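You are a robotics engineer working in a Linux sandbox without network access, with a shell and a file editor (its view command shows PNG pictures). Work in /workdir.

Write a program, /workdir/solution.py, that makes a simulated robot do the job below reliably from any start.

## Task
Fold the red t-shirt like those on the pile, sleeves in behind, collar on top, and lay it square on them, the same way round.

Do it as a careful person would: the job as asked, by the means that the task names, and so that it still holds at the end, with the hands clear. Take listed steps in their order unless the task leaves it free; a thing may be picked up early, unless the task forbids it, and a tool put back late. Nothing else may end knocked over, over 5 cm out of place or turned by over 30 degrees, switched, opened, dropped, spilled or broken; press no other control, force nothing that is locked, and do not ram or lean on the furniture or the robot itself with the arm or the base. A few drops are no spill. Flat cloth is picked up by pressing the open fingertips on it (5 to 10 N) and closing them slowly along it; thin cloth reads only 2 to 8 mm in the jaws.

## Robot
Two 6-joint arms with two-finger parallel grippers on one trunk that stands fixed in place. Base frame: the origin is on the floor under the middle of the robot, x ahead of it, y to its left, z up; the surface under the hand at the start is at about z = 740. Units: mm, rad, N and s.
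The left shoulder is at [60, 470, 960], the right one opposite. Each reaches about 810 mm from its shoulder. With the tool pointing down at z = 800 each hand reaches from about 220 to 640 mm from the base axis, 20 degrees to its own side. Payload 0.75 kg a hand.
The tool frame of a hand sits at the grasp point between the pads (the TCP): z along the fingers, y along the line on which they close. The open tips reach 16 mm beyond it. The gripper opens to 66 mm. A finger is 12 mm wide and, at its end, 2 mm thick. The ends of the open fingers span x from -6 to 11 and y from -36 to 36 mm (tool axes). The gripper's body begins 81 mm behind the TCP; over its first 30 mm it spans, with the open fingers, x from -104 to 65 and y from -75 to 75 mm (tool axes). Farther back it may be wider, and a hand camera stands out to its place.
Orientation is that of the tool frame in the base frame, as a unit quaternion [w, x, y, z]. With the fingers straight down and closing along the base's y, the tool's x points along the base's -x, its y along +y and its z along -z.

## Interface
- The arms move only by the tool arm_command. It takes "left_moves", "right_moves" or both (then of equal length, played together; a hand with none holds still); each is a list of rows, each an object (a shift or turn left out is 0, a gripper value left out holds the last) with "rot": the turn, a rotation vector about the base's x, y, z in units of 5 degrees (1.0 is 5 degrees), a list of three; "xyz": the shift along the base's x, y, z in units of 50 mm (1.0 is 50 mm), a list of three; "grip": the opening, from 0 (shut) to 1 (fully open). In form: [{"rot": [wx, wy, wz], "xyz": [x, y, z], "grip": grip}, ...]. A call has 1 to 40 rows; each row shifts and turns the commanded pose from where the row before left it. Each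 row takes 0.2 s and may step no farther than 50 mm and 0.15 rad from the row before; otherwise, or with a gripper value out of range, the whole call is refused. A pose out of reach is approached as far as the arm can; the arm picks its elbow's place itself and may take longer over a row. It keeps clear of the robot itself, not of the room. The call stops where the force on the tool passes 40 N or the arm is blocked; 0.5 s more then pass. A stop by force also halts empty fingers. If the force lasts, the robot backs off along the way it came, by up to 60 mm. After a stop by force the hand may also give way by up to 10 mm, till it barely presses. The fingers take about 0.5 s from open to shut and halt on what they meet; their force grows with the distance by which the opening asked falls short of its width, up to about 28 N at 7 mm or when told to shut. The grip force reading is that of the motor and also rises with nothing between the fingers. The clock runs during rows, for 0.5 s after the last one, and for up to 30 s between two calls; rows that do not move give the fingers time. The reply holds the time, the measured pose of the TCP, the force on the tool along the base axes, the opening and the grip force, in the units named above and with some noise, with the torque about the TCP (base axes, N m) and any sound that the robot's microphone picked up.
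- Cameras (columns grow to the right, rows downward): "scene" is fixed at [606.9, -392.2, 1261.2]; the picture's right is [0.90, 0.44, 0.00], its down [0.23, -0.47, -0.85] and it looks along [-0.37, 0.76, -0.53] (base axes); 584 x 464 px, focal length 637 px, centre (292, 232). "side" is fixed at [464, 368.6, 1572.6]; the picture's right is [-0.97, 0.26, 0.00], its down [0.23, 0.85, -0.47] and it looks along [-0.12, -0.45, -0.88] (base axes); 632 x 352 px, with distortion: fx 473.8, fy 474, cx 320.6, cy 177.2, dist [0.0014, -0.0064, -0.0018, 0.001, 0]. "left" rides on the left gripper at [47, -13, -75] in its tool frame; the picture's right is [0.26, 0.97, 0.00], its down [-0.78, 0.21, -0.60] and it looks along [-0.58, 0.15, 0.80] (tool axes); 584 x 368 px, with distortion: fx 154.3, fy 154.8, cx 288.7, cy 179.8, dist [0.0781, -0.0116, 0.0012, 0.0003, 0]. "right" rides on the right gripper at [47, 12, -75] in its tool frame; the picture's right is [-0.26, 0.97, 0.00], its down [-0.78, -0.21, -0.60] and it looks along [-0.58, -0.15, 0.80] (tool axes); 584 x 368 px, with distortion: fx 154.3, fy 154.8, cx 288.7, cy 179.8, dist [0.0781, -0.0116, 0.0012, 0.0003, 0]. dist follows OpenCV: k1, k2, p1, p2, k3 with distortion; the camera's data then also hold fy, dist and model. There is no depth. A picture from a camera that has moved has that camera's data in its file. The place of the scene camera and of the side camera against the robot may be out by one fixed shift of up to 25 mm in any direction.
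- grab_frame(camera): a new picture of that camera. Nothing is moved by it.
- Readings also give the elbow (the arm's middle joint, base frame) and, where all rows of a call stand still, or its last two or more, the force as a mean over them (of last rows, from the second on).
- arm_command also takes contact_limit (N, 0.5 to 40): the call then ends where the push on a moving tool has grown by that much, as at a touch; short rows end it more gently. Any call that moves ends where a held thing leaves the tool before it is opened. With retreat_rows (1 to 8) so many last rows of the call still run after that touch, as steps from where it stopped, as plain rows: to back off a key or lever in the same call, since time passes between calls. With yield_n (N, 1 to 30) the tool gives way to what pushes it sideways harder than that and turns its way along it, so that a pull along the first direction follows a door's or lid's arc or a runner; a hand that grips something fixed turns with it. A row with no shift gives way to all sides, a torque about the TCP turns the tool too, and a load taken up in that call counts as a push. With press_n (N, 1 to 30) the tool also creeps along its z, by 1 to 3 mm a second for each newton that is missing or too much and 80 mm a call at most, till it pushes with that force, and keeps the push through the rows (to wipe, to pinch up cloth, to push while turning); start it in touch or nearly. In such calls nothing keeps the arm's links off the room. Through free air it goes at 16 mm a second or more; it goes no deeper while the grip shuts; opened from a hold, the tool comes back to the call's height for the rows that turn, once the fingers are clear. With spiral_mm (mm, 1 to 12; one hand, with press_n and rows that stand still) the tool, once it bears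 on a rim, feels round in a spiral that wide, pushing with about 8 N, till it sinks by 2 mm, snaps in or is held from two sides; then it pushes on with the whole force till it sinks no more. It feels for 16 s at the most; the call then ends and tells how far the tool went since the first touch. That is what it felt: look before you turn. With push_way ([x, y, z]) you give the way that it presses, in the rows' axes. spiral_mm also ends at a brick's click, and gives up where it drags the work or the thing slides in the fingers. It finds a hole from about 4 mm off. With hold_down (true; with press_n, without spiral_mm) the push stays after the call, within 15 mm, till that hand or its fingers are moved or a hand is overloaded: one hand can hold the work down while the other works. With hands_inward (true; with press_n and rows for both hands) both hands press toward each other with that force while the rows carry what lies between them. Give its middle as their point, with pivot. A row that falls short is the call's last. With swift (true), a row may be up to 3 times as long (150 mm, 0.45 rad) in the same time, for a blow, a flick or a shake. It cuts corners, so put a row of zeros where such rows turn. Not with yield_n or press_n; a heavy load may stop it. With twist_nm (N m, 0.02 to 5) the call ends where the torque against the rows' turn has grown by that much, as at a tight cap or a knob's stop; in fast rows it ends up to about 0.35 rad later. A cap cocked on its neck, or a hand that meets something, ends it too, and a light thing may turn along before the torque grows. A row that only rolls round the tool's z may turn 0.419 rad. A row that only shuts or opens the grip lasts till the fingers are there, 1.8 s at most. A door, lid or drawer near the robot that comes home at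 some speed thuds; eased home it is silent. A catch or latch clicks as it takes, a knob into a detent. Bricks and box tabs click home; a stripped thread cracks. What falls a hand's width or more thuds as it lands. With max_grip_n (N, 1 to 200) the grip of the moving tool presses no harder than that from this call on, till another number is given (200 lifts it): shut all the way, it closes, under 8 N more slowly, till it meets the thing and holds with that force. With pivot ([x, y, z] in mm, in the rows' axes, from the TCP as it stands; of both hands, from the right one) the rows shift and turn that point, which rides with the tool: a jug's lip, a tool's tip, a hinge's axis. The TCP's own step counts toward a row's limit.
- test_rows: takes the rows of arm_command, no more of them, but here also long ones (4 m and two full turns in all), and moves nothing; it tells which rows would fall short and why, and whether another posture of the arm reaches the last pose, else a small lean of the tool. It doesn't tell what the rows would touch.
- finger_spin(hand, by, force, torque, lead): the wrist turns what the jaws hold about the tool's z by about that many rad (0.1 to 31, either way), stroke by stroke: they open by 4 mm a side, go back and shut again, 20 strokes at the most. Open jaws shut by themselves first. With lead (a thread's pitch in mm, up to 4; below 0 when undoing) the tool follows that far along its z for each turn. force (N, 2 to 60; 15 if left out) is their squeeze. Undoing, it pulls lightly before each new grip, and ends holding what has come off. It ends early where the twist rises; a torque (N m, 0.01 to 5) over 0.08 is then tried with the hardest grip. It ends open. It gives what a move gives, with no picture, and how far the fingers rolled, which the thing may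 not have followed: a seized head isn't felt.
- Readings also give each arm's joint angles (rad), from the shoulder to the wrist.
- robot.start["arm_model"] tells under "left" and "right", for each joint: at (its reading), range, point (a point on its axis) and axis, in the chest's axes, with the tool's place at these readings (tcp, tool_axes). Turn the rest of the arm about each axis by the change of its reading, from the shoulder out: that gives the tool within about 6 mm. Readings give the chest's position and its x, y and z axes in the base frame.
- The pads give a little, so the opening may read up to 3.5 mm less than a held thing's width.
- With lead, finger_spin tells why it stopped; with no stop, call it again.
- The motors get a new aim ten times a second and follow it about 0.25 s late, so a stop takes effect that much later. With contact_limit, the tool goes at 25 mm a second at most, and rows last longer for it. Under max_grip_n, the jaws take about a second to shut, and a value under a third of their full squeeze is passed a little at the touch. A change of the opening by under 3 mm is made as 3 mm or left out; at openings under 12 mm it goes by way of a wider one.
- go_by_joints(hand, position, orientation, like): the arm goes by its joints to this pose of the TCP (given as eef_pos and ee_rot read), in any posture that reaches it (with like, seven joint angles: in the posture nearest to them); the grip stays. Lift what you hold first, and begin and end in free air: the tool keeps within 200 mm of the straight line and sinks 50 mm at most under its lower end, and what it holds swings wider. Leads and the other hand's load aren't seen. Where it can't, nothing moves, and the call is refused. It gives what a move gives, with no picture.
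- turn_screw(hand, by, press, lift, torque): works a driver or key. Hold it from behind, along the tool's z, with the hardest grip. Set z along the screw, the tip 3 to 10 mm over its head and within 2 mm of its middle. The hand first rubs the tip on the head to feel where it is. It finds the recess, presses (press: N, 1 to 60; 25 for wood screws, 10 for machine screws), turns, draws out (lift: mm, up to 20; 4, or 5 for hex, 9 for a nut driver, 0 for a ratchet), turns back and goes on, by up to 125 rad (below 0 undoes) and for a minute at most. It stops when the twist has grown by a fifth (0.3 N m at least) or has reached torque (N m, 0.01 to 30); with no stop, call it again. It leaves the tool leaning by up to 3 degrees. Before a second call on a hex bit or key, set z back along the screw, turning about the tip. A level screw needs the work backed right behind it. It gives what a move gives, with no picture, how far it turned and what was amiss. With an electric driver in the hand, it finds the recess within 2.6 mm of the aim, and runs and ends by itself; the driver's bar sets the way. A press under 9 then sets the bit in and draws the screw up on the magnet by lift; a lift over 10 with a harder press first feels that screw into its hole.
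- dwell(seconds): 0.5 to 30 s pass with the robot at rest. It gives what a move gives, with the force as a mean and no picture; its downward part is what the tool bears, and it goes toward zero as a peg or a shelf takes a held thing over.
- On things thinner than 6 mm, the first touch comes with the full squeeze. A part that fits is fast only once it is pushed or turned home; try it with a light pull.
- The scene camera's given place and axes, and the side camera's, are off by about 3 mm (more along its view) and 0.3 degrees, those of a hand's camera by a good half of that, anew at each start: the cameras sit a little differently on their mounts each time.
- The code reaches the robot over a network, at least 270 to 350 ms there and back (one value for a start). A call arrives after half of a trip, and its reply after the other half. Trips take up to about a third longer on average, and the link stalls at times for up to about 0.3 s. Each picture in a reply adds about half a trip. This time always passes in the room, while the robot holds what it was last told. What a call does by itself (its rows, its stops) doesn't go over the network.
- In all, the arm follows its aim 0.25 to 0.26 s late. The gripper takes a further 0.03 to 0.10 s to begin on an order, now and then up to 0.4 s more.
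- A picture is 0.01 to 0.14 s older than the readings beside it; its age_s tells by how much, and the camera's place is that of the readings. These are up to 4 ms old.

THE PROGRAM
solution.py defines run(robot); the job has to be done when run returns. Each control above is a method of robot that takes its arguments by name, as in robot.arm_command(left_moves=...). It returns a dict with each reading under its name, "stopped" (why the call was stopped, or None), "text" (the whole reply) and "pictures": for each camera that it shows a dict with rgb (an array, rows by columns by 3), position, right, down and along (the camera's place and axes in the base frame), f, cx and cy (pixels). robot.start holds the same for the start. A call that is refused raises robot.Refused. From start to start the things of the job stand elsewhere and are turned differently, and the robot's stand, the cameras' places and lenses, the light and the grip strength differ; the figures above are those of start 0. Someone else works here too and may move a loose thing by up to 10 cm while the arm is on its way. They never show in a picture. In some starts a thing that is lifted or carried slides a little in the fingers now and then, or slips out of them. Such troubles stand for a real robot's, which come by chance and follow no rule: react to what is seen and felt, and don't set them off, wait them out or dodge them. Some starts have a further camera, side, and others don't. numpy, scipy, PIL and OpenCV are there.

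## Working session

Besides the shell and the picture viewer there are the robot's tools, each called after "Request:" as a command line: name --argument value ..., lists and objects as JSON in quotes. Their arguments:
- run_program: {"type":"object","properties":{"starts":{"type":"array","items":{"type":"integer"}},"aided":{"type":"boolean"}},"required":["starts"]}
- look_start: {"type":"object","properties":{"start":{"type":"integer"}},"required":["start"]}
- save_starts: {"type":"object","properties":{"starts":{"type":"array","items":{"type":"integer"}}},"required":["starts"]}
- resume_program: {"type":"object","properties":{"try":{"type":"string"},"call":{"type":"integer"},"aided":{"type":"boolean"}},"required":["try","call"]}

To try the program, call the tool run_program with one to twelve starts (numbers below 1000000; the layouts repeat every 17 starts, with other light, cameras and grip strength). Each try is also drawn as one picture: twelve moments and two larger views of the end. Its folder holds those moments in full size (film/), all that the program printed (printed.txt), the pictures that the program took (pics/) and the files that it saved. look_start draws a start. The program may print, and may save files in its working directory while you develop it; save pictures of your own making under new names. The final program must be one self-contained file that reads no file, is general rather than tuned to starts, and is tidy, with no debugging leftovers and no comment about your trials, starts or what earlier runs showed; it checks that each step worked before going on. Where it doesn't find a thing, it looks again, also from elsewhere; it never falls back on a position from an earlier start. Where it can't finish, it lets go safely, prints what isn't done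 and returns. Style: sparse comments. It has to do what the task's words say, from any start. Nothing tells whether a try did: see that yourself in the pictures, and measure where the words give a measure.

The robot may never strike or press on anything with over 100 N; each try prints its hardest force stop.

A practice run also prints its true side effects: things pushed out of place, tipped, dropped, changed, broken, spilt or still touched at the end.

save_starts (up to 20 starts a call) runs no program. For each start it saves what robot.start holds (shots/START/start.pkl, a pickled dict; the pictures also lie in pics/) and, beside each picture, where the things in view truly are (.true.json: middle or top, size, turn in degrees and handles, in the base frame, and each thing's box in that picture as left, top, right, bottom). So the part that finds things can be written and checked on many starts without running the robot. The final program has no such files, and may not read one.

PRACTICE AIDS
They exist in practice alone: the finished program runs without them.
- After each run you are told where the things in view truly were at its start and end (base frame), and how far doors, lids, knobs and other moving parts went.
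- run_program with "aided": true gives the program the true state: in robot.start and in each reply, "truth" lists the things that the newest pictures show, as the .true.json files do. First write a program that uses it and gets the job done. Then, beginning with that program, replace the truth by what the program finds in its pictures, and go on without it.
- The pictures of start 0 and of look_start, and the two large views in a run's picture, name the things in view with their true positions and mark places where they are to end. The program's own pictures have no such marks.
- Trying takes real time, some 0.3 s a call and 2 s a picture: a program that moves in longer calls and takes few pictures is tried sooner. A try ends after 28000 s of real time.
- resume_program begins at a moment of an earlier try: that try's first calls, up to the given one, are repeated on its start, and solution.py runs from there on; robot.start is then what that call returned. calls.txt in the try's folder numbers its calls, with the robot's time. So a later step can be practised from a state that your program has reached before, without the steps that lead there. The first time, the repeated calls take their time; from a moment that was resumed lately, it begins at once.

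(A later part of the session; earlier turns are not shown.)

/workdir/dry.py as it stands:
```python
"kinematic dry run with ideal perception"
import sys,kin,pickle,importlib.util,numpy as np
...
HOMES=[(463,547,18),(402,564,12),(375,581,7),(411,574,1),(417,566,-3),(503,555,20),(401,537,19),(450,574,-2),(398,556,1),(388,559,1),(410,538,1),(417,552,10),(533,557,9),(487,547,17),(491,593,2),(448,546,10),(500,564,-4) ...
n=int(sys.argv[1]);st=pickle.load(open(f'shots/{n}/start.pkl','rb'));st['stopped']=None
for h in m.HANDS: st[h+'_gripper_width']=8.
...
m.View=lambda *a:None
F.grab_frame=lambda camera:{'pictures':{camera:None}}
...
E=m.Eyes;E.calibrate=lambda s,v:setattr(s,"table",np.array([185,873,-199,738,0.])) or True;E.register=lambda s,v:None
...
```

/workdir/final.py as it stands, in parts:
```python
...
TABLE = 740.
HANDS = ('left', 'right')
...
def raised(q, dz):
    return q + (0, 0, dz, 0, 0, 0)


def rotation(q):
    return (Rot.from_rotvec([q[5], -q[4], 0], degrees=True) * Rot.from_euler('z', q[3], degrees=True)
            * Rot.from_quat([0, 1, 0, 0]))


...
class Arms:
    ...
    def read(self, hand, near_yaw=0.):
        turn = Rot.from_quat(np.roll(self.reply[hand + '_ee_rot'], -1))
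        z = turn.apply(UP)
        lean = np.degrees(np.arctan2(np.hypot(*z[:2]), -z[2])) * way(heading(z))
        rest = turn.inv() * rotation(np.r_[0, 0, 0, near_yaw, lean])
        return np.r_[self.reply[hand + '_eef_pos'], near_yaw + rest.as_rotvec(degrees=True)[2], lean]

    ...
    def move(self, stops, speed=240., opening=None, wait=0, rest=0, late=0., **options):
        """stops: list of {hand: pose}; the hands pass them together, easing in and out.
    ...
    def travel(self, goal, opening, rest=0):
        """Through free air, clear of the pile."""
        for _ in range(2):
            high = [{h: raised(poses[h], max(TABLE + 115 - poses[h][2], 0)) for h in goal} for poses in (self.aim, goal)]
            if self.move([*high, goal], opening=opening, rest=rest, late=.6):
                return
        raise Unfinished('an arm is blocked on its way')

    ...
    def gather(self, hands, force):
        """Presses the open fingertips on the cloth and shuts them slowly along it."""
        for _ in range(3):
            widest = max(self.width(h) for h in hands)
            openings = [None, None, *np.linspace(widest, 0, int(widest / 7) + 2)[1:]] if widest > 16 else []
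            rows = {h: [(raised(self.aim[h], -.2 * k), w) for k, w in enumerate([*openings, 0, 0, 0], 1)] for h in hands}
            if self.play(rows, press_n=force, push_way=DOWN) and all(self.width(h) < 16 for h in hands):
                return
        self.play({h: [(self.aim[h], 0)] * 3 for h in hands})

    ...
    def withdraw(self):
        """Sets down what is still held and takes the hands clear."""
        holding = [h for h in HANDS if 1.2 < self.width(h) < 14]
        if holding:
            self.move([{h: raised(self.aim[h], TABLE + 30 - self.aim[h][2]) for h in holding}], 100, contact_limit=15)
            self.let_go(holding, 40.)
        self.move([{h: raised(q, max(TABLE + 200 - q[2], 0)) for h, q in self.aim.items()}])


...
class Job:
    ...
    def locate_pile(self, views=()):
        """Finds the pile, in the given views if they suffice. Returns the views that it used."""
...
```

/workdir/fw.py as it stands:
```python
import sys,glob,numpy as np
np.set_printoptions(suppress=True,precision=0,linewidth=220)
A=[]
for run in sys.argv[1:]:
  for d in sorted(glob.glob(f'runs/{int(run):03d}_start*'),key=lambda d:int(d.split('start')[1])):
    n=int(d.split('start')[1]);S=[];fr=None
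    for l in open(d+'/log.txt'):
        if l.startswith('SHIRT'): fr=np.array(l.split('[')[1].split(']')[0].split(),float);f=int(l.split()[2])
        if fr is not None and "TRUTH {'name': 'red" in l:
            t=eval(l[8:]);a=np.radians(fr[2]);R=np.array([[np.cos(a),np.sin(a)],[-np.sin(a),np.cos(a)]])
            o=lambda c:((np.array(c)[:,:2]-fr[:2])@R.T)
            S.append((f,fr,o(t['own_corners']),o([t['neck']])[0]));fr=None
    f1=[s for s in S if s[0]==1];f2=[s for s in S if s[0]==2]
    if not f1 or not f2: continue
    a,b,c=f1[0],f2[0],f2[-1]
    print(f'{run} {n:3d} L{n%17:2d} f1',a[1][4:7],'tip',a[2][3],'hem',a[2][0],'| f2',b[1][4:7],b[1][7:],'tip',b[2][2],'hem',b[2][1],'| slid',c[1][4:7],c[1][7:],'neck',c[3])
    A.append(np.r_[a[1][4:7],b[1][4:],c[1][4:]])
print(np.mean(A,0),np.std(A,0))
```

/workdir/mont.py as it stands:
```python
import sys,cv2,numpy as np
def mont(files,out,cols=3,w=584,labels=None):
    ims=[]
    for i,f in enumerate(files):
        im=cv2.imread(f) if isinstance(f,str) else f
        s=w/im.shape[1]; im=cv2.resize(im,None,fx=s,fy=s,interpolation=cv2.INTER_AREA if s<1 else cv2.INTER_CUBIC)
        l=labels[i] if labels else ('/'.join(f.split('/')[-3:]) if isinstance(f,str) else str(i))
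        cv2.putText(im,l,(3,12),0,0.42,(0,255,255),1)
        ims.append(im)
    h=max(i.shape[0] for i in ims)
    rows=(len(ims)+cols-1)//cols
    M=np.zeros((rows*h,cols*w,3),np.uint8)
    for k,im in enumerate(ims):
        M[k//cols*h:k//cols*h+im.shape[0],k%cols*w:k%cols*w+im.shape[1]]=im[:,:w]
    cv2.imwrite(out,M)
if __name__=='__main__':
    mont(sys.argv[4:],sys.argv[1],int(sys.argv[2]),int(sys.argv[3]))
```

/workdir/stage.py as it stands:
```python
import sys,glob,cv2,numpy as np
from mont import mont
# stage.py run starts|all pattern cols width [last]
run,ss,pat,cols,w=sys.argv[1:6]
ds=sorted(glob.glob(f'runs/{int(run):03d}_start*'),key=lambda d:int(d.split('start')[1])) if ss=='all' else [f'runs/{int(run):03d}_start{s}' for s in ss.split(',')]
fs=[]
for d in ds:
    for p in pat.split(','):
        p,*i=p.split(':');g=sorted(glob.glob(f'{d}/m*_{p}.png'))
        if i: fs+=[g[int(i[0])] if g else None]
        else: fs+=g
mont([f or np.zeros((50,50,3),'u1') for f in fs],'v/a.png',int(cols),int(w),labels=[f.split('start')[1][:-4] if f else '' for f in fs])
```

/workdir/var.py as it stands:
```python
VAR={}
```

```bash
        ends = to_base([(shoulder_seam(top) - 25 - MIDDLE, side * top), (22 - MIDDLE, side * hem)], self.shirt)
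        along = heading(ends[0] - ends[1])
        out = side * way(along + 90)

        def hands(outward, z, taut=4):
            return {h: pose(p + outward * out + SIDE[h] * taut * way(along), z, along - 90 - 90 * SIDE[h])
                    for h, p in zip(HANDS, ends)}

        if not self.pinch([hands(0, PRESS, apart) for apart in (0, -3, -6, -10)], 46., 1.5):
            return self.locate_shirt()
        lift = [hands(-.08 * back, TABLE + 85), hands(-.4 * back, TABLE + 163), hands(-back, TABLE + 206)]
        lay = [hands(-.6 * back, TABLE + 120), hands(.3 * over - .25 * back, TABLE + 64), hands(over, TABLE + 44)]
        if self.arms.carry(lift, 200, retreat=True):
            self.arms.carry(lay, 160)
        self.arms.let_go(HANDS)
        expected = self.shirt.copy()
        expected[:2] += (over + 10) * out
        expected[4 + 3 * self.folds:7 + 3 * self.folds] = np.linspace(hem, top, 3)
        self.locate_shirt(expected, 1)

    def approach_pile(self, above):
        """False if the pile was moved before the hand got there."""
        self.arms.hover(above, OPEN)
        if self.disturbed():
            return False
        if self.home is None:
            self.home = self.pile[:3]
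        return True

    def draw_out(self):
        """Draws the pile away from what stands behind it, by the open fingertips on its top."""
        arms, pile = self.arms, self.pile
        point, shift = to_base((0, -55), pile), np.array([0, min(445 - pile[1], -30)])

        def hand(p, z):
            return arms.level({'left': pose(p, PILE_TOP + z, pile[2] - 90)})

        if self.approach_pile(hand(point, 70)):
            arms.move([hand(point, 8)], 100)
            arms.move([hand(point + shift, 8)], 60, wait=12, rest=2, press_n=22, push_way=DOWN)
            arms.rise(['left'], 80)
            self.pile = pile + np.r_[shift, 0, 0, 0]
        self.locate_pile()

    def shove(self, side, turn, length):
        """One straight push by two fingertips at the pile's foot, which swings to lie along them."""
        arms, pile = self.arms, self.pile
        end = pushed(pile, side, turn, length)
        course = pile[2] + turn + side + TAPER[side]
        yaw = course - side - side % 180 - self.twist
        lean = LEAN[self.folds == 3][side] * way(course)

        def hand(back, z):
            tips = to_base((length - FOOT[side] - back, -.5 * turn), np.r_[pile[:2], course])
            return arms.level({'left': by_fingertips(pose(tips, TABLE + z, yaw, lean))})

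        start = length + 26 + 1.1 * abs(turn)
        if not self.approach_pile(hand(start, 105)):
            return self.locate_pile()
        down = arms.move([hand(start, 10)], 150)
        if down:
            arms.settle(['left'])
            arms.move([hand(start - 10, 10), hand(0, 13)], 90, rest=2)
            self.pile = np.r_[end, pile[3:]]
        arms.move([{'left': arms.aim['left'] + np.r_[-20 * down * way(course), z, 0, 0, 0]} for z in (3, 110)], 150)
        self.locate_pile()
        if down and length > 50 and abs(turn) < 10:
            self.twist = np.clip(self.twist + .4 * wrap(self.pile[2] - end[2]), -6, 6)

    def steer(self, goal, side, least=12.):
        """Pushes the pile on one side till it has come abreast of the goal."""
        for _ in range(8):
            if (goal[:2] - self.pile[:2]) @ way((goal[2] + self.pile[2]) / 2 + side) < least:
                break
            self.shove(side, *first_push(self.pile, side, goal))
            least = min(least, 16)

    def fetch_pile(self):
        """Brings the pile beside the strip."""
        self.locate_pile()
        if self.pile[1] > 475:
            self.draw_out()
            # If the top shirt has slid on the lower one, it is pushed back over it.
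            if self.pile[4] > FOLDED[1] + 15:
                self.shove(90, 0, 5)
            if self.pile[1] > 475:
                return
        self.steer(np.r_[BENCH[0] + 10, self.pile[1] - 15, BENCH[2]], 180, least=45)
        self.steer(BENCH, -90)
        self.steer(BENCH, 180, least=22)
        self.locate_shirt()

    def fold_onto_pile(self):
        """Lifts the strip by its middle and lays it down on the pile, the hem half first."""
        arms, strip, pile = self.arms, self.shirt, self.pile
        stations, centres = np.linspace(strip[3], 440, 3), (strip[4:7] - strip[7:10]) / 2
        middle = to_base((CUT - MIDDLE, np.interp(CUT, stations, centres)), strip)
        along = strip[2] + heading((stations[2] - stations[0], centres[2] - centres[0]))

        # The hands lean apart so that their bodies clear each other.
        def hands(p, z, turn, lean, apart=50):
            yaws = {'left': turn + 90, 'right': max(turn, 2) - 90}
            poses = {h: pose(p + SIDE[h] * apart * way(turn + 90), z - 15, yaws[h],
                             lean * way(turn) - SIDE[h] * 19 * way(turn + 90)) for h in HANDS}
            return {h: by_fingertips(in_reach(h, q)) for h, q in poses.items()}

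        # The pinch has to take the flaps underneath too.
        if not self.pinch([hands(middle, PRESS, along, 0, apart) for apart in (50, 59, 65, 50)], 60., 4.4):
            self.locate_pile()
            return self.locate_shirt()
        top, *lay = [hands(to_base((u, v), pile), PILE_TOP + z, pile[2], lean) for u, v, z, lean in LAY]
        lift = [hands(middle + (14, 0), TABLE + 120, along, 8), hands(middle + (40, 5), TABLE + 270, along / 2, 18),
                hands(middle + (51, 50), PILE_TOP + LAY[0][2], pile[2], 22), top]
        if not arms.carry(lift, 220, retreat=True):
            arms.let_go(HANDS)
            return self.locate_shirt()
        arms.settle(HANDS)
        self.robot.dwell(seconds=1.)
        arms.carry(lay, 240)
        arms.let_go(HANDS)
        self.folds = 3

    def fold_and_stack(self):
        self.survey()
        for _ in range(16):
            station, slack = np.array(STATIONS[self.folds], float)
            off = self.shirt[:3] - station
            if self.home is None and (np.abs(np.r_[off[:2], wrap(off[2])]) > slack).any():
                self.slide(station)
            elif self.folds < 2:
                self.fold_side()
            elif self.pile[1] > BENCH[1] + 25:
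                self.fetch_pile()
            else:
                self.fold_onto_pile()
            if self.folds == 3:
                return self.check_stack()
        raise Unfinished('the shirt is not folded')

    def check_stack(self):
        before = self.pile
        views = self.locate_pile()
        if self.home is not None:
            # The new shirt shifts the middle of the pile's outline a little.
            self.home = np.r_[to_base(np.clip(to_own(self.pile[:2], before), -12, 12), self.home), self.home[2]]
        if (self.pile[3:] - before[3:]).max() > 25 or self.eyes.stray(views, self.pile) > 20:
            raise Unfinished('the shirt does not lie square on the pile')

    def return_pile(self):
        """Pushes the pile back to where it stood."""
        home = self.home
        if home is None:
            return
        self.steer(np.r_[to_base((min(455 - home[0], 0), 0), home), home[2]], 90)
        # The hand fits behind the pile's near end, and reaches its far end, only within these bounds.
        if self.pile[0] > 420:
            self.steer(home, 0, least=20)
        if self.pile[0] < 520:
            self.steer(home, 180, least=26)
        if np.linalg.norm(self.pile[:2] - home[:2]) > 40 or abs(wrap(self.pile[2] - home[2])) > 24:
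            raise Unfinished('the pile is not back in its place')


def run(robot):
    job = Job(robot)
    for step in (job.fold_and_stack, job.return_pile):
        try:
            step()
        except Unfinished as why:
            job.arms.withdraw()
            print('Not done:', why)
E
cat > wrap_dbg.py <<'E'


import time,sys
np.set_printoptions(suppress=True,precision=1,linewidth=220)
def LOG(*a):
    with open('log.txt','a') as f: print(*a,file=f)
T0=time.time();G={};NP=[0]
def after(cls,name):
    def deco(fn):
        old=getattr(cls,name)
        def w(*a,**k):
            r=old(*a,**k);fn(r,*a,**k);return r
        setattr(cls,name,w)
    return deco
@after(Job,'__init__')
def _(r,J,robot):
    G['J']=J;c=np.array(robot.start['pictures']['scene']['position']);v=[x for k,x in VAR.items() if np.abs(c-k).max()<.2];v=v[0] if v else {};globals().update(v);LOG('LAYOUT',v,'cams',list(robot.start['pictures']))
    G['aided']=bool(robot.start.get('truth'))
@after(View,'__init__')
def _(r,s,c,p,m=None): s.rgb=np.asarray(p['rgb'])[...,::-1].copy()
@after(Arms,'play')
def _(ok,A,paths,**k):
    r=A.reply;f=sys._getframe(2)
    while f.f_code.co_name in('move','play','travel','carry','gather','rise','w'): f=f.f_back
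    s=f"  {f.f_code.co_name:12s} t={r['clock']} real={time.time()-T0:.0f} {r.get('stopped') or ''}"
    for h in paths:
        q=A.read(h,A.aim[h][3]);s+=f" | {h[0]} {q[:3]} e{(q-A.aim[h])[:3]} Fz {r[h+'_ft_force'][2]} w {r[h+'_gripper_width']} {r[h+'_finger_force']}"
    x=r.get('text','').split('chest axes')[-1].split('\n',1)[1:]
    LOG(s,*[t.replace('\n',' ')[:300] for t in x if t.strip() and not r.get('stopped')])
def snap():
    R=G['J'].robot
    if not G['aided']: return
    for t in R.grab_frame(camera='side' if 'side' in R.start['pictures'] else 'scene').get('truth') or []:
        LOG('  TRUTH',{k:v for k,v in t.items() if k not in('box','size','tilt','foot_top_z')})
def merged(views,polys,c,z,name,r=300,s=1.):
    if views[0] is None: return
    X,Y=np.meshgrid(np.arange(c[0]+r,c[0]-r,-s),np.arange(c[1]+r,c[1]-r,-s),indexing='ij');P=np.dstack([X,Y]).astype(float);acc=0;w=1e-9
    for v in views:
        k=v.sample(cv2.erode(cv2.dilate(v.cloth|v.bare,disc(5)),disc(7)),P,z)+1e-4*v.sample(np.ones_like(v.cloth),P,z)
        k=(k*(abs(v.origin[2]-z)/np.linalg.norm(np.dstack([P,0*X+z])-v.origin,axis=2))**12*(1 if v.camera in HANDS else .3))[...,None];acc=acc+k*v.sample(v.rgb,P,z);w=w+k
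    im=(acc/w).astype('u1')
    for p in polys: cv2.polylines(im,[np.c_[(c[1]+r-p[:,1])/s,(c[0]+r-p[:,0])/s].astype('i4')],True,(0,255,0))
    cv2.imwrite(f'm{NP[0]:02d}_{name}.png',im);NP[0]+=1
@after(Eyes,'find_shirt')
def _(r,E,views,guess,folds,*a):
    merged(views,[shirt_outline(r[0],folds)],r[0],745,f'f{folds}',300,1.25);LOG('SHIRT','look',folds,r[0],np.round(r[1],2).tolist(),'table',E.table);snap()
@after(Eyes,'find_pile')
def _(r,E,views,guess,shirt):
    out={};R=G['J'].robot
    for c in ('side','scene'):
        if c not in R.start['pictures'] or len(out)==2 or not G['aided']: continue
        for t in R.grab_frame(camera=c).get('truth') or []:
            if t['name'].startswith('folded'): out['top' if t['centre'][2]>762 else 'bot']=[*t['centre'][:2],t['yaw']+90]
    LOG('PILE',r[0],np.round(r[1],2).tolist(),'truth',out,'stray',E.stray(views,r[0]) if shirt is None else '');G['V']=views
    merged(views[:1],[pile_outline(r[0])],r[0],780,'pile',180,1.)
@after(Eyes,'stray')
def _(r,E,views,pile):
    if sys._getframe(2).f_code.co_name=='check_stack': merged(views[:1],[pile_outline(pile)],pile,805,'end',180,.75);LOG('  trace_end stray',r);snap()
@after(Job,'disturbed')
def _(r,J):
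    if r: LOG('DISTURBED')
_shove=Job.shove
def _sh(J,*a): LOG('PUSHED',pushed(J.pile,*a),np.round(a).tolist(),'twist',round(J.twist,1));return _shove(J,*a)
Job.shove=_sh
@after(Job,'return_pile')
def _(r,J):
    if J.home is None: return
    LOG('HOME',J.home,J.pile[:3]-J.home,'ERR',J.arms.error);merged(G['V'][:1],[pile_outline(J.pile)],J.pile,805,'end',180,.75);LOG('  trace_end');snap()
@after(Unfinished,'__init__')
def _(r,e,*a): LOG('NOT DONE',*a)
E
cat > mk.sh <<'E'
#!/bin/bash
cat final.py wrap_dbg.py var.py > solution.py
python3 -m py_compile solution.py
E
cat > dry.py <<'E'
"kinematic dry run with ideal perception"
import sys,kin,pickle,importlib.util,numpy as np
sp=importlib.util.spec_from_file_location('s','final.py');m=importlib.util.module_from_spec(sp);sp.loader.exec_module(m)
HOMES=[(463,547,18),(402,564,12),(375,581,7),(411,574,1),(417,566,-3),(503,555,20),(401,537,19),(450,574,-2),(398,556,1),(388,559,1),(410,538,1),(417,552,10),(533,557,9),(487,547,17),(491,593,2),(448,546,10),(500,564,-4)]
n=int(sys.argv[1]);st=pickle.load(open(f'shots/{n}/start.pkl','rb'));st['stopped']=None
for h in m.HANDS: st[h+'_gripper_width']=8.
F=kin.Fake(st);pl=np.array(HOMES[n%17],float)
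m.View=lambda *a:None
F.grab_frame=lambda camera:{'pictures':{camera:None}}
S0=np.array(eval(sys.argv[2]) if len(sys.argv)>2 else [514,132,10.])
E=m.Eyes;E.calibrate=lambda s,v:setattr(s,"table",np.array([185,873,-199,738,0.])) or True;E.register=lambda s,v:None
E.find_shirt=lambda s,v,g,f,t,r,p=None:(np.r_[S0,g[3:]] if p is None else g.copy(),(1,1,0))
E.find_pile=lambda s,v,g,sh:(np.r_[pl,230,205] if g is None else g,(1,1,0))
E.stray=lambda s,v,p:0;m.Job.disturbed=lambda s:False
J=m.Job(F);J.fold_and_stack();J.return_pile();print('HOME',(J.pile[:3]-pl).round())
E
./mk.sh; awk 'length>120{print FILENAME": "FNR": "length}' final.py; for n in 0 5 12 14; do python3 dry.py $n 2>&1 | grep '!!!!\|short\|HOME\|Error\|Trace\|line' | head; done; wc final.py; python3 -m pyflakes final.py 2>&1 | head
```

```text
final.py: 507: 121
final.py: 521: 121
HOME [-10.  -3.  -8.]
HOME [-0.  2. -8.]
HOME [-0.  1. -6.]
HOME [-0.  1. -2.]
  928  5483 43615 final.py
python3.13: No module named pyflakes
```

```bash
cd /workdir && python3 - <<'E'
def sub(f,a,b):
    s=open(f).read();assert s.count(a)==1,(f,a,s.count(a));open(f,'w').write(s.replace(a,b))
F='final.py'
sub(F,"""            high = [{h: raised(poses[h], max(TABLE + 115 - poses[h][2], 0)) for h in goal} for poses in (self.aim, goal)]
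""","""            high = [{h: at_least(poses[h], TABLE + 115) for h in goal} for poses in (self.aim, goal)]
""")
sub(F,"""        self.move([{h: raised(q, max(TABLE + 200 - q[2], 0)) for h, q in self.aim.items()}])""","""        self.move([{h: at_least(self.aim[h], TABLE + 200) for h in HANDS}])""")
sub(F,"""def rotation(q):""","""def at_least(q, z):
    return raised(q, max(z - q[2], 0))


def rotation(q):""")
sub(F,"""            openings = [None, None, *np.linspace(widest, 0, int(widest / 7) + 2)[1:]] if widest > 16 else []
            rows = {h: [(raised(self.aim[h], -.2 * k), w) for k, w in enumerate([*openings, 0, 0, 0], 1)] for h in hands}
""","""            steps = [None, None, *np.linspace(widest, 0, int(widest / 7) + 2)[1:]] if widest > 16 else []
            rows = {h: [(raised(self.aim[h], -.2 * k), w) for k, w in enumerate([*steps, 0, 0, 0], 1)] for h in hands}
""")
sub(F,"""        if home is None:
            return
""","""        if home is None:
            return
        self.locate_pile()
""")
E
./mk.sh; awk 'length>120{print FILENAME": "FNR": "length}' final.py; python3 dry.py 3 2>&1 | grep '!!!!\|short\|HOME\|Error\|Trace\|line' | head
```

```text
HOME [-0.  0. -1.]
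```

Request:
run_program --starts '[88,90,92,95,96,99,100,108,110,114,123,136]' --aided true

```text
start 88: the program ran to its end; ended at 307 s after 164 calls; force stops 0; side effects: none; picture: runs/029_start88/film.png
truly, at the start (base frame, mm): red t-shirt middle [514.0, 132.0, 742.0], its own corners (two of the hem, then the upper outer ends) [[226.0, 266.0, 742.0], [290.0, -93.0, 743.0], [687.0, -117.0, 743.0], [591.0, 424.0, 743.0]], the middle of its top edge [735.0, 170.0, 742.0], 100% lying open; folded red t-shirt middle [411.0, 574.0, 771.0], turned -89.0 degrees; folded red t-shirt middle [420.0, 577.0, 750.0], turned -92.0 degrees
truly, at the end (base frame, mm): red t-shirt middle [415.0, 585.0, 795.0], its own corners (two of the hem, then the upper outer ends) [[529.0, 640.0, 786.0], [521.0, 547.0, 788.0], [474.0, 610.0, 807.0], [463.0, 577.0, 799.0]], the middle of its top edge [533.0, 569.0, 780.0], 29% lying open; folded red t-shirt middle [411.0, 576.0, 771.0], turned -92.0 degrees; folded red t-shirt middle [421.0, 576.0, 750.0], turned -93.0 degrees

start 90: the program ran to its end; ended at 362 s after 202 calls; force stops 0; side effects: none; picture: runs/029_start90/film.png
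truly, at the start (base frame, mm): red t-shirt middle [514.0, 132.0, 742.0], its own corners (two of the hem, then the upper outer ends) [[226.0, 266.0, 742.0], [290.0, -93.0, 743.0], [687.0, -117.0, 743.0], [591.0, 424.0, 743.0]], the middle of its top edge [735.0, 170.0, 742.0], 100% lying open; folded red t-shirt middle [503.0, 555.0, 771.0], turned -70.0 degrees; folded red t-shirt middle [511.0, 567.0, 750.0], turned -72.0 degrees
truly, at the end (base frame, mm): red t-shirt middle [483.0, 561.0, 795.0], its own corners (two of the hem, then the upper outer ends) [[571.0, 627.0, 788.0], [586.0, 556.0, 787.0], [559.0, 606.0, 795.0], [526.0, 570.0, 795.0]], the middle of its top edge [605.0, 600.0, 776.0], 29% lying open

start 92: the program ran to its end; ended at 319 s after 174 calls; force stops 0; side effects: none; picture: runs/029_start92/film.png
truly, at the start (base frame, mm): red t-shirt middle [514.0, 132.0, 742.0], its own corners (two of the hem, then the upper outer ends) [[226.0, 266.0, 742.0], [290.0, -93.0, 743.0], [687.0, -116.0, 743.0], [591.0, 424.0, 743.0]], the middle of its top edge [734.0, 171.0, 742.0], 100% lying open; folded red t-shirt middle [450.0, 575.0, 771.0], turned -92.0 degrees; folded red t-shirt middle [458.0, 576.0, 750.0], turned -94.0 degrees
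truly, at the end (base frame, mm): red t-shirt middle [460.0, 575.0, 796.0], its own corners (two of the hem, then the upper outer ends) [[568.0, 625.0, 785.0], [557.0, 552.0, 798.0], [521.0, 604.0, 807.0], [523.0, 545.0, 799.0]], the middle of its top edge [577.0, 547.0, 779.0], 28% lying open; folded red t-shirt middle [455.0, 570.0, 771.0], turned -98.0 degrees; folded red t-shirt middle [461.0, 564.0, 750.0], turned -98.0 degrees

start 95: the program ran to its end; ended at 297 s after 164 calls; force stops 0; side effects: none; picture: runs/029_start95/film.png
truly, at the start (base frame, mm): red t-shirt middle [514.0, 132.0, 742.0], its own corners (two of the hem, then the upper outer ends) [[226.0, 266.0, 742.0], [290.0, -93.0, 743.0], [687.0, -117.0, 743.0], [591.0, 424.0, 743.0]], the middle of its top edge [735.0, 170.0, 742.0], 100% lying open; folded red t-shirt middle [410.0, 538.0, 771.0], turned -89.0 degrees; folded red t-shirt middle [419.0, 542.0, 750.0], turned -92.0 degrees
truly, at the end (base frame, mm): red t-shirt middle [419.0, 549.0, 796.0], its own corners (two of the hem, then the upper outer ends) [[535.0, 592.0, 793.0], [520.0, 533.0, 799.0], [480.0, 579.0, 794.0], [461.0, 528.0, 793.0]], the middle of its top edge [541.0, 545.0, 787.0], 27% lying open; folded red t-shirt middle [421.0, 540.0, 771.0], turned -93.0 degrees; folded red t-shirt middle [429.0, 539.0, 750.0], turned -94.0 degrees

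start 96: the program ran to its end; ended at 310 s after 173 calls; force stops 0; side effects: none; picture: runs/029_start96/film.png
truly, at the start (base frame, mm): red t-shirt middle [514.0, 132.0, 742.0], its own corners (two of the hem, then the upper outer ends) [[226.0, 266.0, 742.0], [290.0, -93.0, 743.0], [687.0, -117.0, 743.0], [591.0, 424.0, 743.0]], the middle of its top edge [735.0, 170.0, 742.0], 100% lying open; folded red t-shirt middle [417.0, 552.0, 771.0], turned -80.0 degrees; folded red t-shirt middle [428.0, 565.0, 750.0], turned -83.0 degrees
truly, at the end (base frame, mm): red t-shirt middle [415.0, 559.0, 795.0], its own corners (two of the hem, then the upper outer ends) [[522.0, 619.0, 786.0], [526.0, 547.0, 792.0], [460.0, 586.0, 803.0], [477.0, 560.0, 787.0]], the middle of its top edge [538.0, 548.0, 790.0], 29% lying open; folded red t-shirt middle [418.0, 554.0, 771.0], turned -88.0 degrees; folded red t-shirt middle [429.0, 557.0, 750.0], turned -88.0 degrees

start 99: the program ran to its end; ended at 368 s after 191 calls; force stops 0; side effects: none; picture: runs/029_start99/film.png
truly, at the start (base frame, mm): red t-shirt middle [514.0, 132.0, 742.0], its own corners (two of the hem, then the upper outer ends) [[226.0, 266.0, 742.0], [290.0, -93.0, 743.0], [687.0, -117.0, 743.0], [591.0, 424.0, 743.0]], the middle of its top edge [735.0, 170.0, 742.0], 100% lying open
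truly, at the end (base frame, mm): red t-shirt middle [500.0, 597.0, 795.0], its own corners (two of the hem, then the upper outer ends) [[591.0, 626.0, 793.0], [611.0, 583.0, 789.0], [567.0, 631.0, 799.0], [551.0, 594.0, 798.0]], the middle of its top edge [621.0, 608.0, 778.0], 28% lying open; folded red t-shirt middle [496.0, 592.0, 771.0], turned -87.0 degrees; folded red t-shirt middle [500.0, 590.0, 750.0], turned -89.0 degrees

start 100: the program ran to its end; ended at 327 s after 173 calls; force stops 0; side effects: none; picture: runs/029_start100/film.png
truly, at the start (base frame, mm): red t-shirt middle [514.0, 132.0, 742.0], its own corners (two of the hem, then the upper outer ends) [[226.0, 266.0, 742.0], [290.0, -93.0, 743.0], [687.0, -117.0, 743.0], [591.0, 424.0, 743.0]], the middle of its top edge [735.0, 170.0, 742.0], 100% lying open; folded red t-shirt middle [448.0, 546.0, 771.0], turned -80.0 degrees; folded red t-shirt middle [459.0, 558.0, 750.0], turned -83.0 degrees
truly, at the end (base frame, mm): red t-shirt middle [452.0, 557.0, 796.0], its own corners (two of the hem, then the upper outer ends) [[570.0, 623.0, 795.0], [563.0, 533.0, 790.0], [515.0, 590.0, 797.0], [497.0, 548.0, 796.0]], the middle of its top edge [572.0, 563.0, 789.0], 28% lying open; folded red t-shirt middle [455.0, 551.0, 771.0], turned -90.0 degrees; folded red t-shirt middle [469.0, 552.0, 750.0], turned -89.0 degrees

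start 108: the program ran to its end; ended at 306 s after 165 calls; force stops 0; side effects: none; picture: runs/029_start108/film.png
truly, at the start (base frame, mm): red t-shirt middle [514.0, 132.0, 742.0], its own corners (two of the hem, then the upper outer ends) [[226.0, 266.0, 742.0], [290.0, -93.0, 743.0], [687.0, -117.0, 743.0], [591.0, 424.0, 743.0]], the middle of its top edge [735.0, 170.0, 742.0], 100% lying open; folded red t-shirt middle [401.0, 537.0, 771.0], turned -71.0 degrees; folded red t-shirt middle [410.0, 549.0, 750.0], turned -74.0 degrees
truly, at the end (base frame, mm): red t-shirt middle [410.0, 551.0, 794.0], its own corners (two of the hem, then the upper outer ends) [[506.0, 651.0, 787.0], [508.0, 539.0, 789.0], [456.0, 593.0, 791.0], [463.0, 563.0, 791.0]], the middle of its top edge [533.0, 577.0, 774.0], 29% lying open; folded red t-shirt middle [412.0, 546.0, 771.0], turned -81.0 degrees; folded red t-shirt middle [424.0, 554.0, 750.0], turned -81.0 degrees

start 110: the program ran to its end; ended at 299 s after 164 calls; force stops 0; side effects: none; picture: runs/029_start110/film.png
truly, at the start (base frame, mm): red t-shirt middle [514.0, 132.0, 742.0], its own corners (two of the hem, then the upper outer ends) [[226.0, 266.0, 742.0], [290.0, -93.0, 743.0], [687.0, -117.0, 743.0], [591.0, 424.0, 743.0]], the middle of its top edge [735.0, 170.0, 742.0], 100% lying open; folded red t-shirt middle [398.0, 556.0, 771.0], turned -89.0 degrees
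truly, at the end (base frame, mm): red t-shirt middle [408.0, 551.0, 797.0], its own corners (two of the hem, then the upper outer ends) [[517.0, 605.0, 790.0], [501.0, 525.0, 789.0], [476.0, 556.0, 802.0], [462.0, 574.0, 787.0]], the middle of its top edge [531.0, 548.0, 778.0], 29% lying open; folded red t-shirt middle [409.0, 546.0, 771.0], turned -89.0 degrees; folded red t-shirt middle [416.0, 546.0, 750.0], turned -91.0 degrees

start 114: the program ran to its end; ended at 340 s after 191 calls; force stops 0; side effects: none; picture: runs/029_start114/film.png
truly, at the start (base frame, mm): red t-shirt middle [514.0, 132.0, 742.0], its own corners (two of the hem, then the upper outer ends) [[226.0, 266.0, 742.0], [290.0, -93.0, 743.0], [687.0, -117.0, 743.0], [591.0, 424.0, 743.0]], the middle of its top edge [735.0, 170.0, 742.0], 100% lying open; folded red t-shirt middle [533.0, 557.0, 771.0], turned -81.0 degrees; folded red t-shirt middle [545.0, 569.0, 750.0], turned -84.0 degrees
truly, at the end (base frame, mm): red t-shirt middle [533.0, 577.0, 795.0], its own corners (two of the hem, then the upper outer ends) [[646.0, 639.0, 796.0], [652.0, 567.0, 792.0], [569.0, 621.0, 799.0], [577.0, 563.0, 787.0]], the middle of its top edge [651.0, 591.0, 795.0], 28% lying open; folded red t-shirt middle [532.0, 567.0, 771.0], turned -84.0 degrees; folded red t-shirt middle [535.0, 567.0, 750.0], turned -84.0 degrees

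start 123: the program ran to its end; ended at 313 s after 164 calls; force stops 0; side effects: none; picture: runs/029_start123/film.png
truly, at the start (base frame, mm): red t-shirt middle [514.0, 132.0, 742.0], its own corners (two of the hem, then the upper outer ends) [[226.0, 266.0, 742.0], [290.0, -93.0, 743.0], [687.0, -116.0, 743.0], [591.0, 424.0, 743.0]], the middle of its top edge [734.0, 171.0, 742.0], 100% lying open; folded red t-shirt middle [417.0, 566.0, 771.0], turned -93.0 degrees; folded red t-shirt middle [426.0, 566.0, 750.0], turned -96.0 degrees
truly, at the end (base frame, mm): red t-shirt middle [413.0, 576.0, 796.0], its own corners (two of the hem, then the upper outer ends) [[541.0, 612.0, 789.0], [505.0, 564.0, 801.0], [479.0, 597.0, 806.0], [464.0, 560.0, 802.0]], the middle of its top edge [531.0, 559.0, 783.0], 28% lying open; folded red t-shirt middle [419.0, 570.0, 771.0], turned -97.0 degrees; folded red t-shirt middle [425.0, 560.0, 750.0], turned -97.0 degrees

start 136: the program ran to its end; ended at 376 s after 200 calls; force stops 0; side effects: none; picture: runs/029_start136/film.png
truly, at the start (base frame, mm): red t-shirt middle [514.0, 132.0, 742.0], its own corners (two of the hem, then the upper outer ends) [[226.0, 266.0, 742.0], [290.0, -93.0, 743.0], [687.0, -117.0, 743.0], [591.0, 424.0, 743.0]], the middle of its top edge [735.0, 170.0, 742.0], 100% lying open; folded red t-shirt middle [463.0, 547.0, 771.0], turned -72.0 degrees; folded red t-shirt middle [473.0, 560.0, 750.0], turned -74.0 degrees
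truly, at the end (base frame, mm): red t-shirt middle [460.0, 565.0, 796.0], its own corners (two of the hem, then the upper outer ends) [[546.0, 630.0, 796.0], [565.0, 550.0, 789.0], [544.0, 591.0, 804.0], [505.0, 586.0, 795.0]], the middle of its top edge [586.0, 602.0, 793.0], 28% lying open; folded red t-shirt middle [465.0, 553.0, 771.0], turned -81.0 degrees; folded red t-shirt middle [474.0, 561.0, 750.0], turned -82.0 degrees
```

```bash
cd /workdir; cat runs/029*/printed.txt; grep -h "DISTURBED\|NOT DONE" runs/029*/log.txt; python3 oc.py 29 | grep -v "end2\|HOME" | cut -c1-200; python3 fw.py 29; grep -h "^PILE.*stray [0-9]" runs/029*/log.txt | sed 's/.*stray//' | tr '\n' ' '; python3 stage.py 29 all end:0,end:-1 6 290
```

```text
== 88 
   f2   hem   30 -47 slv   52 -34 near   85 -109 =194 far   92 -100 =192
   end  hem   66 -26 slv   33   0 near  104  -92 =196 far  114 -114 =228 | u near -100 -109 far 108 112 hem 115 111 neck 122,-5 top 79 zmin 46 pile [ -57. -389.    0.]y 6.75
== 90 
   f2   hem   40 -32 slv   56 -39 near  100  -99 =199 far   96  -97 =193
   end  hem   49 -23 slv   32   4 near   95  -92 =187 far  114 -104 =218 | u near -118 -107 far 108 121 hem 97 96 neck 124,15 top 78 zmin 43 pile [0. 0. 0.]y 0.0
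== 92 
   f2   hem   34 -34 slv   48 -43 near  100 -102 =202 far   89  -93 =182
   end  hem   72  -2 slv   44 -15 near   97  -92 =189 far  122 -111 =233 | u near -103 -101 far 97 115 hem 106 105 neck 124,-4 top 87 zmin 46 pile [-106. -396.    5.]y 1.0
== 95 
   f2   hem   30 -46 slv   45 -40 near   93 -112 =205 far   91  -98 =189
   end  hem   56  -4 slv   40 -12 near   96  -90 =186 far  102 -103 =205 | u near -114 -110 far 107 113 hem 110 99 neck 120,9 top 81 zmin 52 pile [ -69. -357.   -1.]y 15.75
== 96 
   f2   hem   27 -48 slv   41 -64 near   94 -110 =204 far   86  -98 =184
   end  hem   61 -11 slv   30   5 near   96 -106 =202 far  120 -110 =230 | u near -111 -105 far 94 109 hem 107 109 neck 121,-10 top 84 zmin 46 pile [ -74. -370.   -9.]y 0.0
== 99 
   f2   hem   18 -45 slv   40 -63 near   87 -110 =197 far   94  -97 =191
   end  hem   29 -15 slv   35  -2 near   88  -89 =177 far  110 -110 =220 | u near -112 -100 far 108 118 hem 95 114 neck 124,10 top 80 zmin 39 pile [-148. -411.    0.]y 12.25
== 100 
   f2   hem   46 -33 slv   49 -55 near  105  -99 =204 far   89 -103 =192
   end  hem   70 -21 slv   37  -5 near   95  -93 =188 far   99 -109 =208 | u near -111 -111 far 103 112 hem 115 108 neck 117,10 top 80 zmin 48 pile [ -88. -361.   -9.]y 13.25
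== 108 
   f2   hem   33 -53 slv   52 -50 near   95 -110 =205 far  101 -102 =203
   end  hem   86 -24 slv   37   6 near   87 -100 =187 far  118 -104 =222 | u near -111 -108 far 99 119 hem 108 93 neck 124,8 top 82 zmin 42 pile [ -49. -353.  -15.]y 9.25
== 110 
   f2   hem   37 -41 slv   48 -33 near   94 -106 =200 far  100 -102 =202
   end  hem   54 -27 slv    5  22 near   97  -88 =185 far  114 -120 =234 | u near -110 -111 far 99 110 hem 108 92 neck 122,-4 top 78 zmin 37 pile [ -56. -376.   -2.]y 3.5
== 114 
   f2   hem   36 -41 slv   52 -62 near  102 -107 =209 far   96  -95 =191
   end  hem   58 -14 slv   48 -10 near   98  -99 =197 far  117  -94 =211 | u near -108 -96 far 96 116 hem 119 118 neck 120,9 top 83 zmin 43 pile [-182. -371.   -7.]y 14.5
== 123 
   f2   hem   35 -48 slv   42 -59 near   99 -115 =214 far   81 -108 =189
   end  hem   50  -2 slv   28 -11 near   90  -93 =183 far  104 -122 =226 | u near -112 -114 far 92 102 hem 115 85 neck 111,-2 top 81 zmin 40 pile [ -72. -380.    2.]y 0.0
== 136 
   f2   hem   32 -51 slv   54 -34 near   95 -117 =212 far  105  -84 =189
   end  hem   62 -19 slv   23  25 near   85  -88 =173 far  114  -84 =198 | u near -121 -105 far 99 128 hem 91 99 neck 127,28 top 86 zmin 38 pile [-101. -369.  -15.]y 0.0
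29  88 L 3 f1 [95. 89. 76.] tip [116. -67.] hem [-246.   35.] | f2 [102. 100.  91.] [101.  99. 104.] tip [150.  48.] hem [-236.  -37.] | slid [94. 98. 95.] [109.  97.  96.] neck [241.   1.]
29  90 L 5 f1 [94. 81. 78.] tip [119. -72.] hem [-249.   31.] | f2 [99. 94. 93.] [100. 100. 104.] tip [149.  56.] hem [-234.  -29.] | slid [107.  90.  91.] [98. 96. 95.] neck [246.  -1.]
29  92 L 7 f1 [91. 82. 72.] tip [116. -71.] hem [-250.   26.] | f2 [103.  93.  85.] [100. 102. 102.] tip [149.  45.] hem [-239.  -34.] | slid [105.  93.  92.] [101.  98.  94.] neck [240.  -1.]
29  95 L10 f1 [89. 83. 74.] tip [115. -70.] hem [-246.   30.] | f2 [102.  93.  85.] [102. 100. 106.] tip [149.  44.] hem [-237.  -34.] | slid [91. 92. 94.] [109. 100.  95.] neck [238.   1.]
29  96 L11 f1 [91. 81. 77.] tip [121. -87.] hem [-251.   23.] | f2 [102.  99.  92.] [ 99.  99. 104.] tip [145.  49.] hem [-238.  -35.] | slid [100.  94.  94.] [104.  98.  99.] neck [239.  -4.]
29  99 L14 f1 [92. 82. 74.] tip [125. -90.] hem [-248.   21.] | f2 [100.  93.  83.] [104.  97. 101.] tip [148.  39.] hem [-231.  -43.] | slid [93. 85. 92.] [103.  95.  94.] neck [240.   5.]
29 100 L15 f1 [96. 87. 76.] tip [117. -86.] hem [-248.   46.] | f2 [112. 101.  88.] [ 94.  98. 107.] tip [148.  47.] hem [-234.  -24.] | slid [109. 101.  94.] [99. 97. 99.] neck [241.  -4.]
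29 108 L 6 f1 [94. 88. 72.] tip [121. -88.] hem [-248.   32.] | f2 [107. 104.  94.] [ 99. 100. 105.] tip [143.  48.] hem [-237.  -40.] | slid [ 98. 105. 101.] [107.  98.  97.] neck [242.   2.]
29 110 L 8 f1 [98. 88. 77.] tip [115. -72.] hem [-247.   34.] | f2 [107. 101.  92.] [ 96.  99. 108.] tip [148.  43.] hem [-235.  -33.] | slid [102.  93.  98.] [103.  98.  99.] neck [240.   7.]
29 114 L12 f1 [95. 85. 76.] tip [131. -89.] hem [-245.   33.] | f2 [107.  99.  93.] [ 99.  98. 104.] tip [156.  50.] hem [-232.  -35.] | slid [101.  98.  99.] [102.  96.  95.] neck [241.   2.]
29 123 L 4 f1 [95. 85. 79.] tip [126. -80.] hem [-245.   34.] | f2 [101.  97.  93.] [102. 102. 104.] tip [144.  51.] hem [-235.  -38.] | slid [96. 93. 89.] [104. 100. 100.] neck [237. -10.]
29 136 L 0 f1 [94. 87. 78.] tip [124. -75.] hem [-249.   26.] | f2 [103. 100.  96.] [107.  92.  92.] tip [138.  51.] hem [-239.  -46.] | slid [102.  88.  98.] [106.  88.  85.] neck [243.   5.]
[ 93.  85.  76. 104.  98.  90. 100.  99. 104. 100.  94.  95. 104.  97.  96.] [2. 3. 2. 4. 4. 4. 3. 3. 4. 5. 5. 3. 3. 3. 4.]
 13.25  15.5  2.75  0.0  0.0  0.0  9.25  10.0  0.0  0.0  0.0  0.0  3.5  5.5  0.0  0.0  0.0  0.0  14.5  15.25  3.5  0.0  0.0  0.0  0.0  0.0  0.0  0.0  0.0  0.0  0.0  0.0  0.75  0.0  0.0  0.0  0.0  0.0  0.0  0.0  6.75  6.75  0.25  0.0  0.0  0.0  0.0  0.0  0.0  0.0  0.0  0.0  0.0  0.0  1.0  2.75  2.25  0.0  0.0  0.0  15.75  14.25  13.0  0.0  0.0  0.0  0.0  4.25  0.0  0.0  0.0  0.0  12.25  9.5  0.0  0.0  0.0  0.0  0.0 
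```

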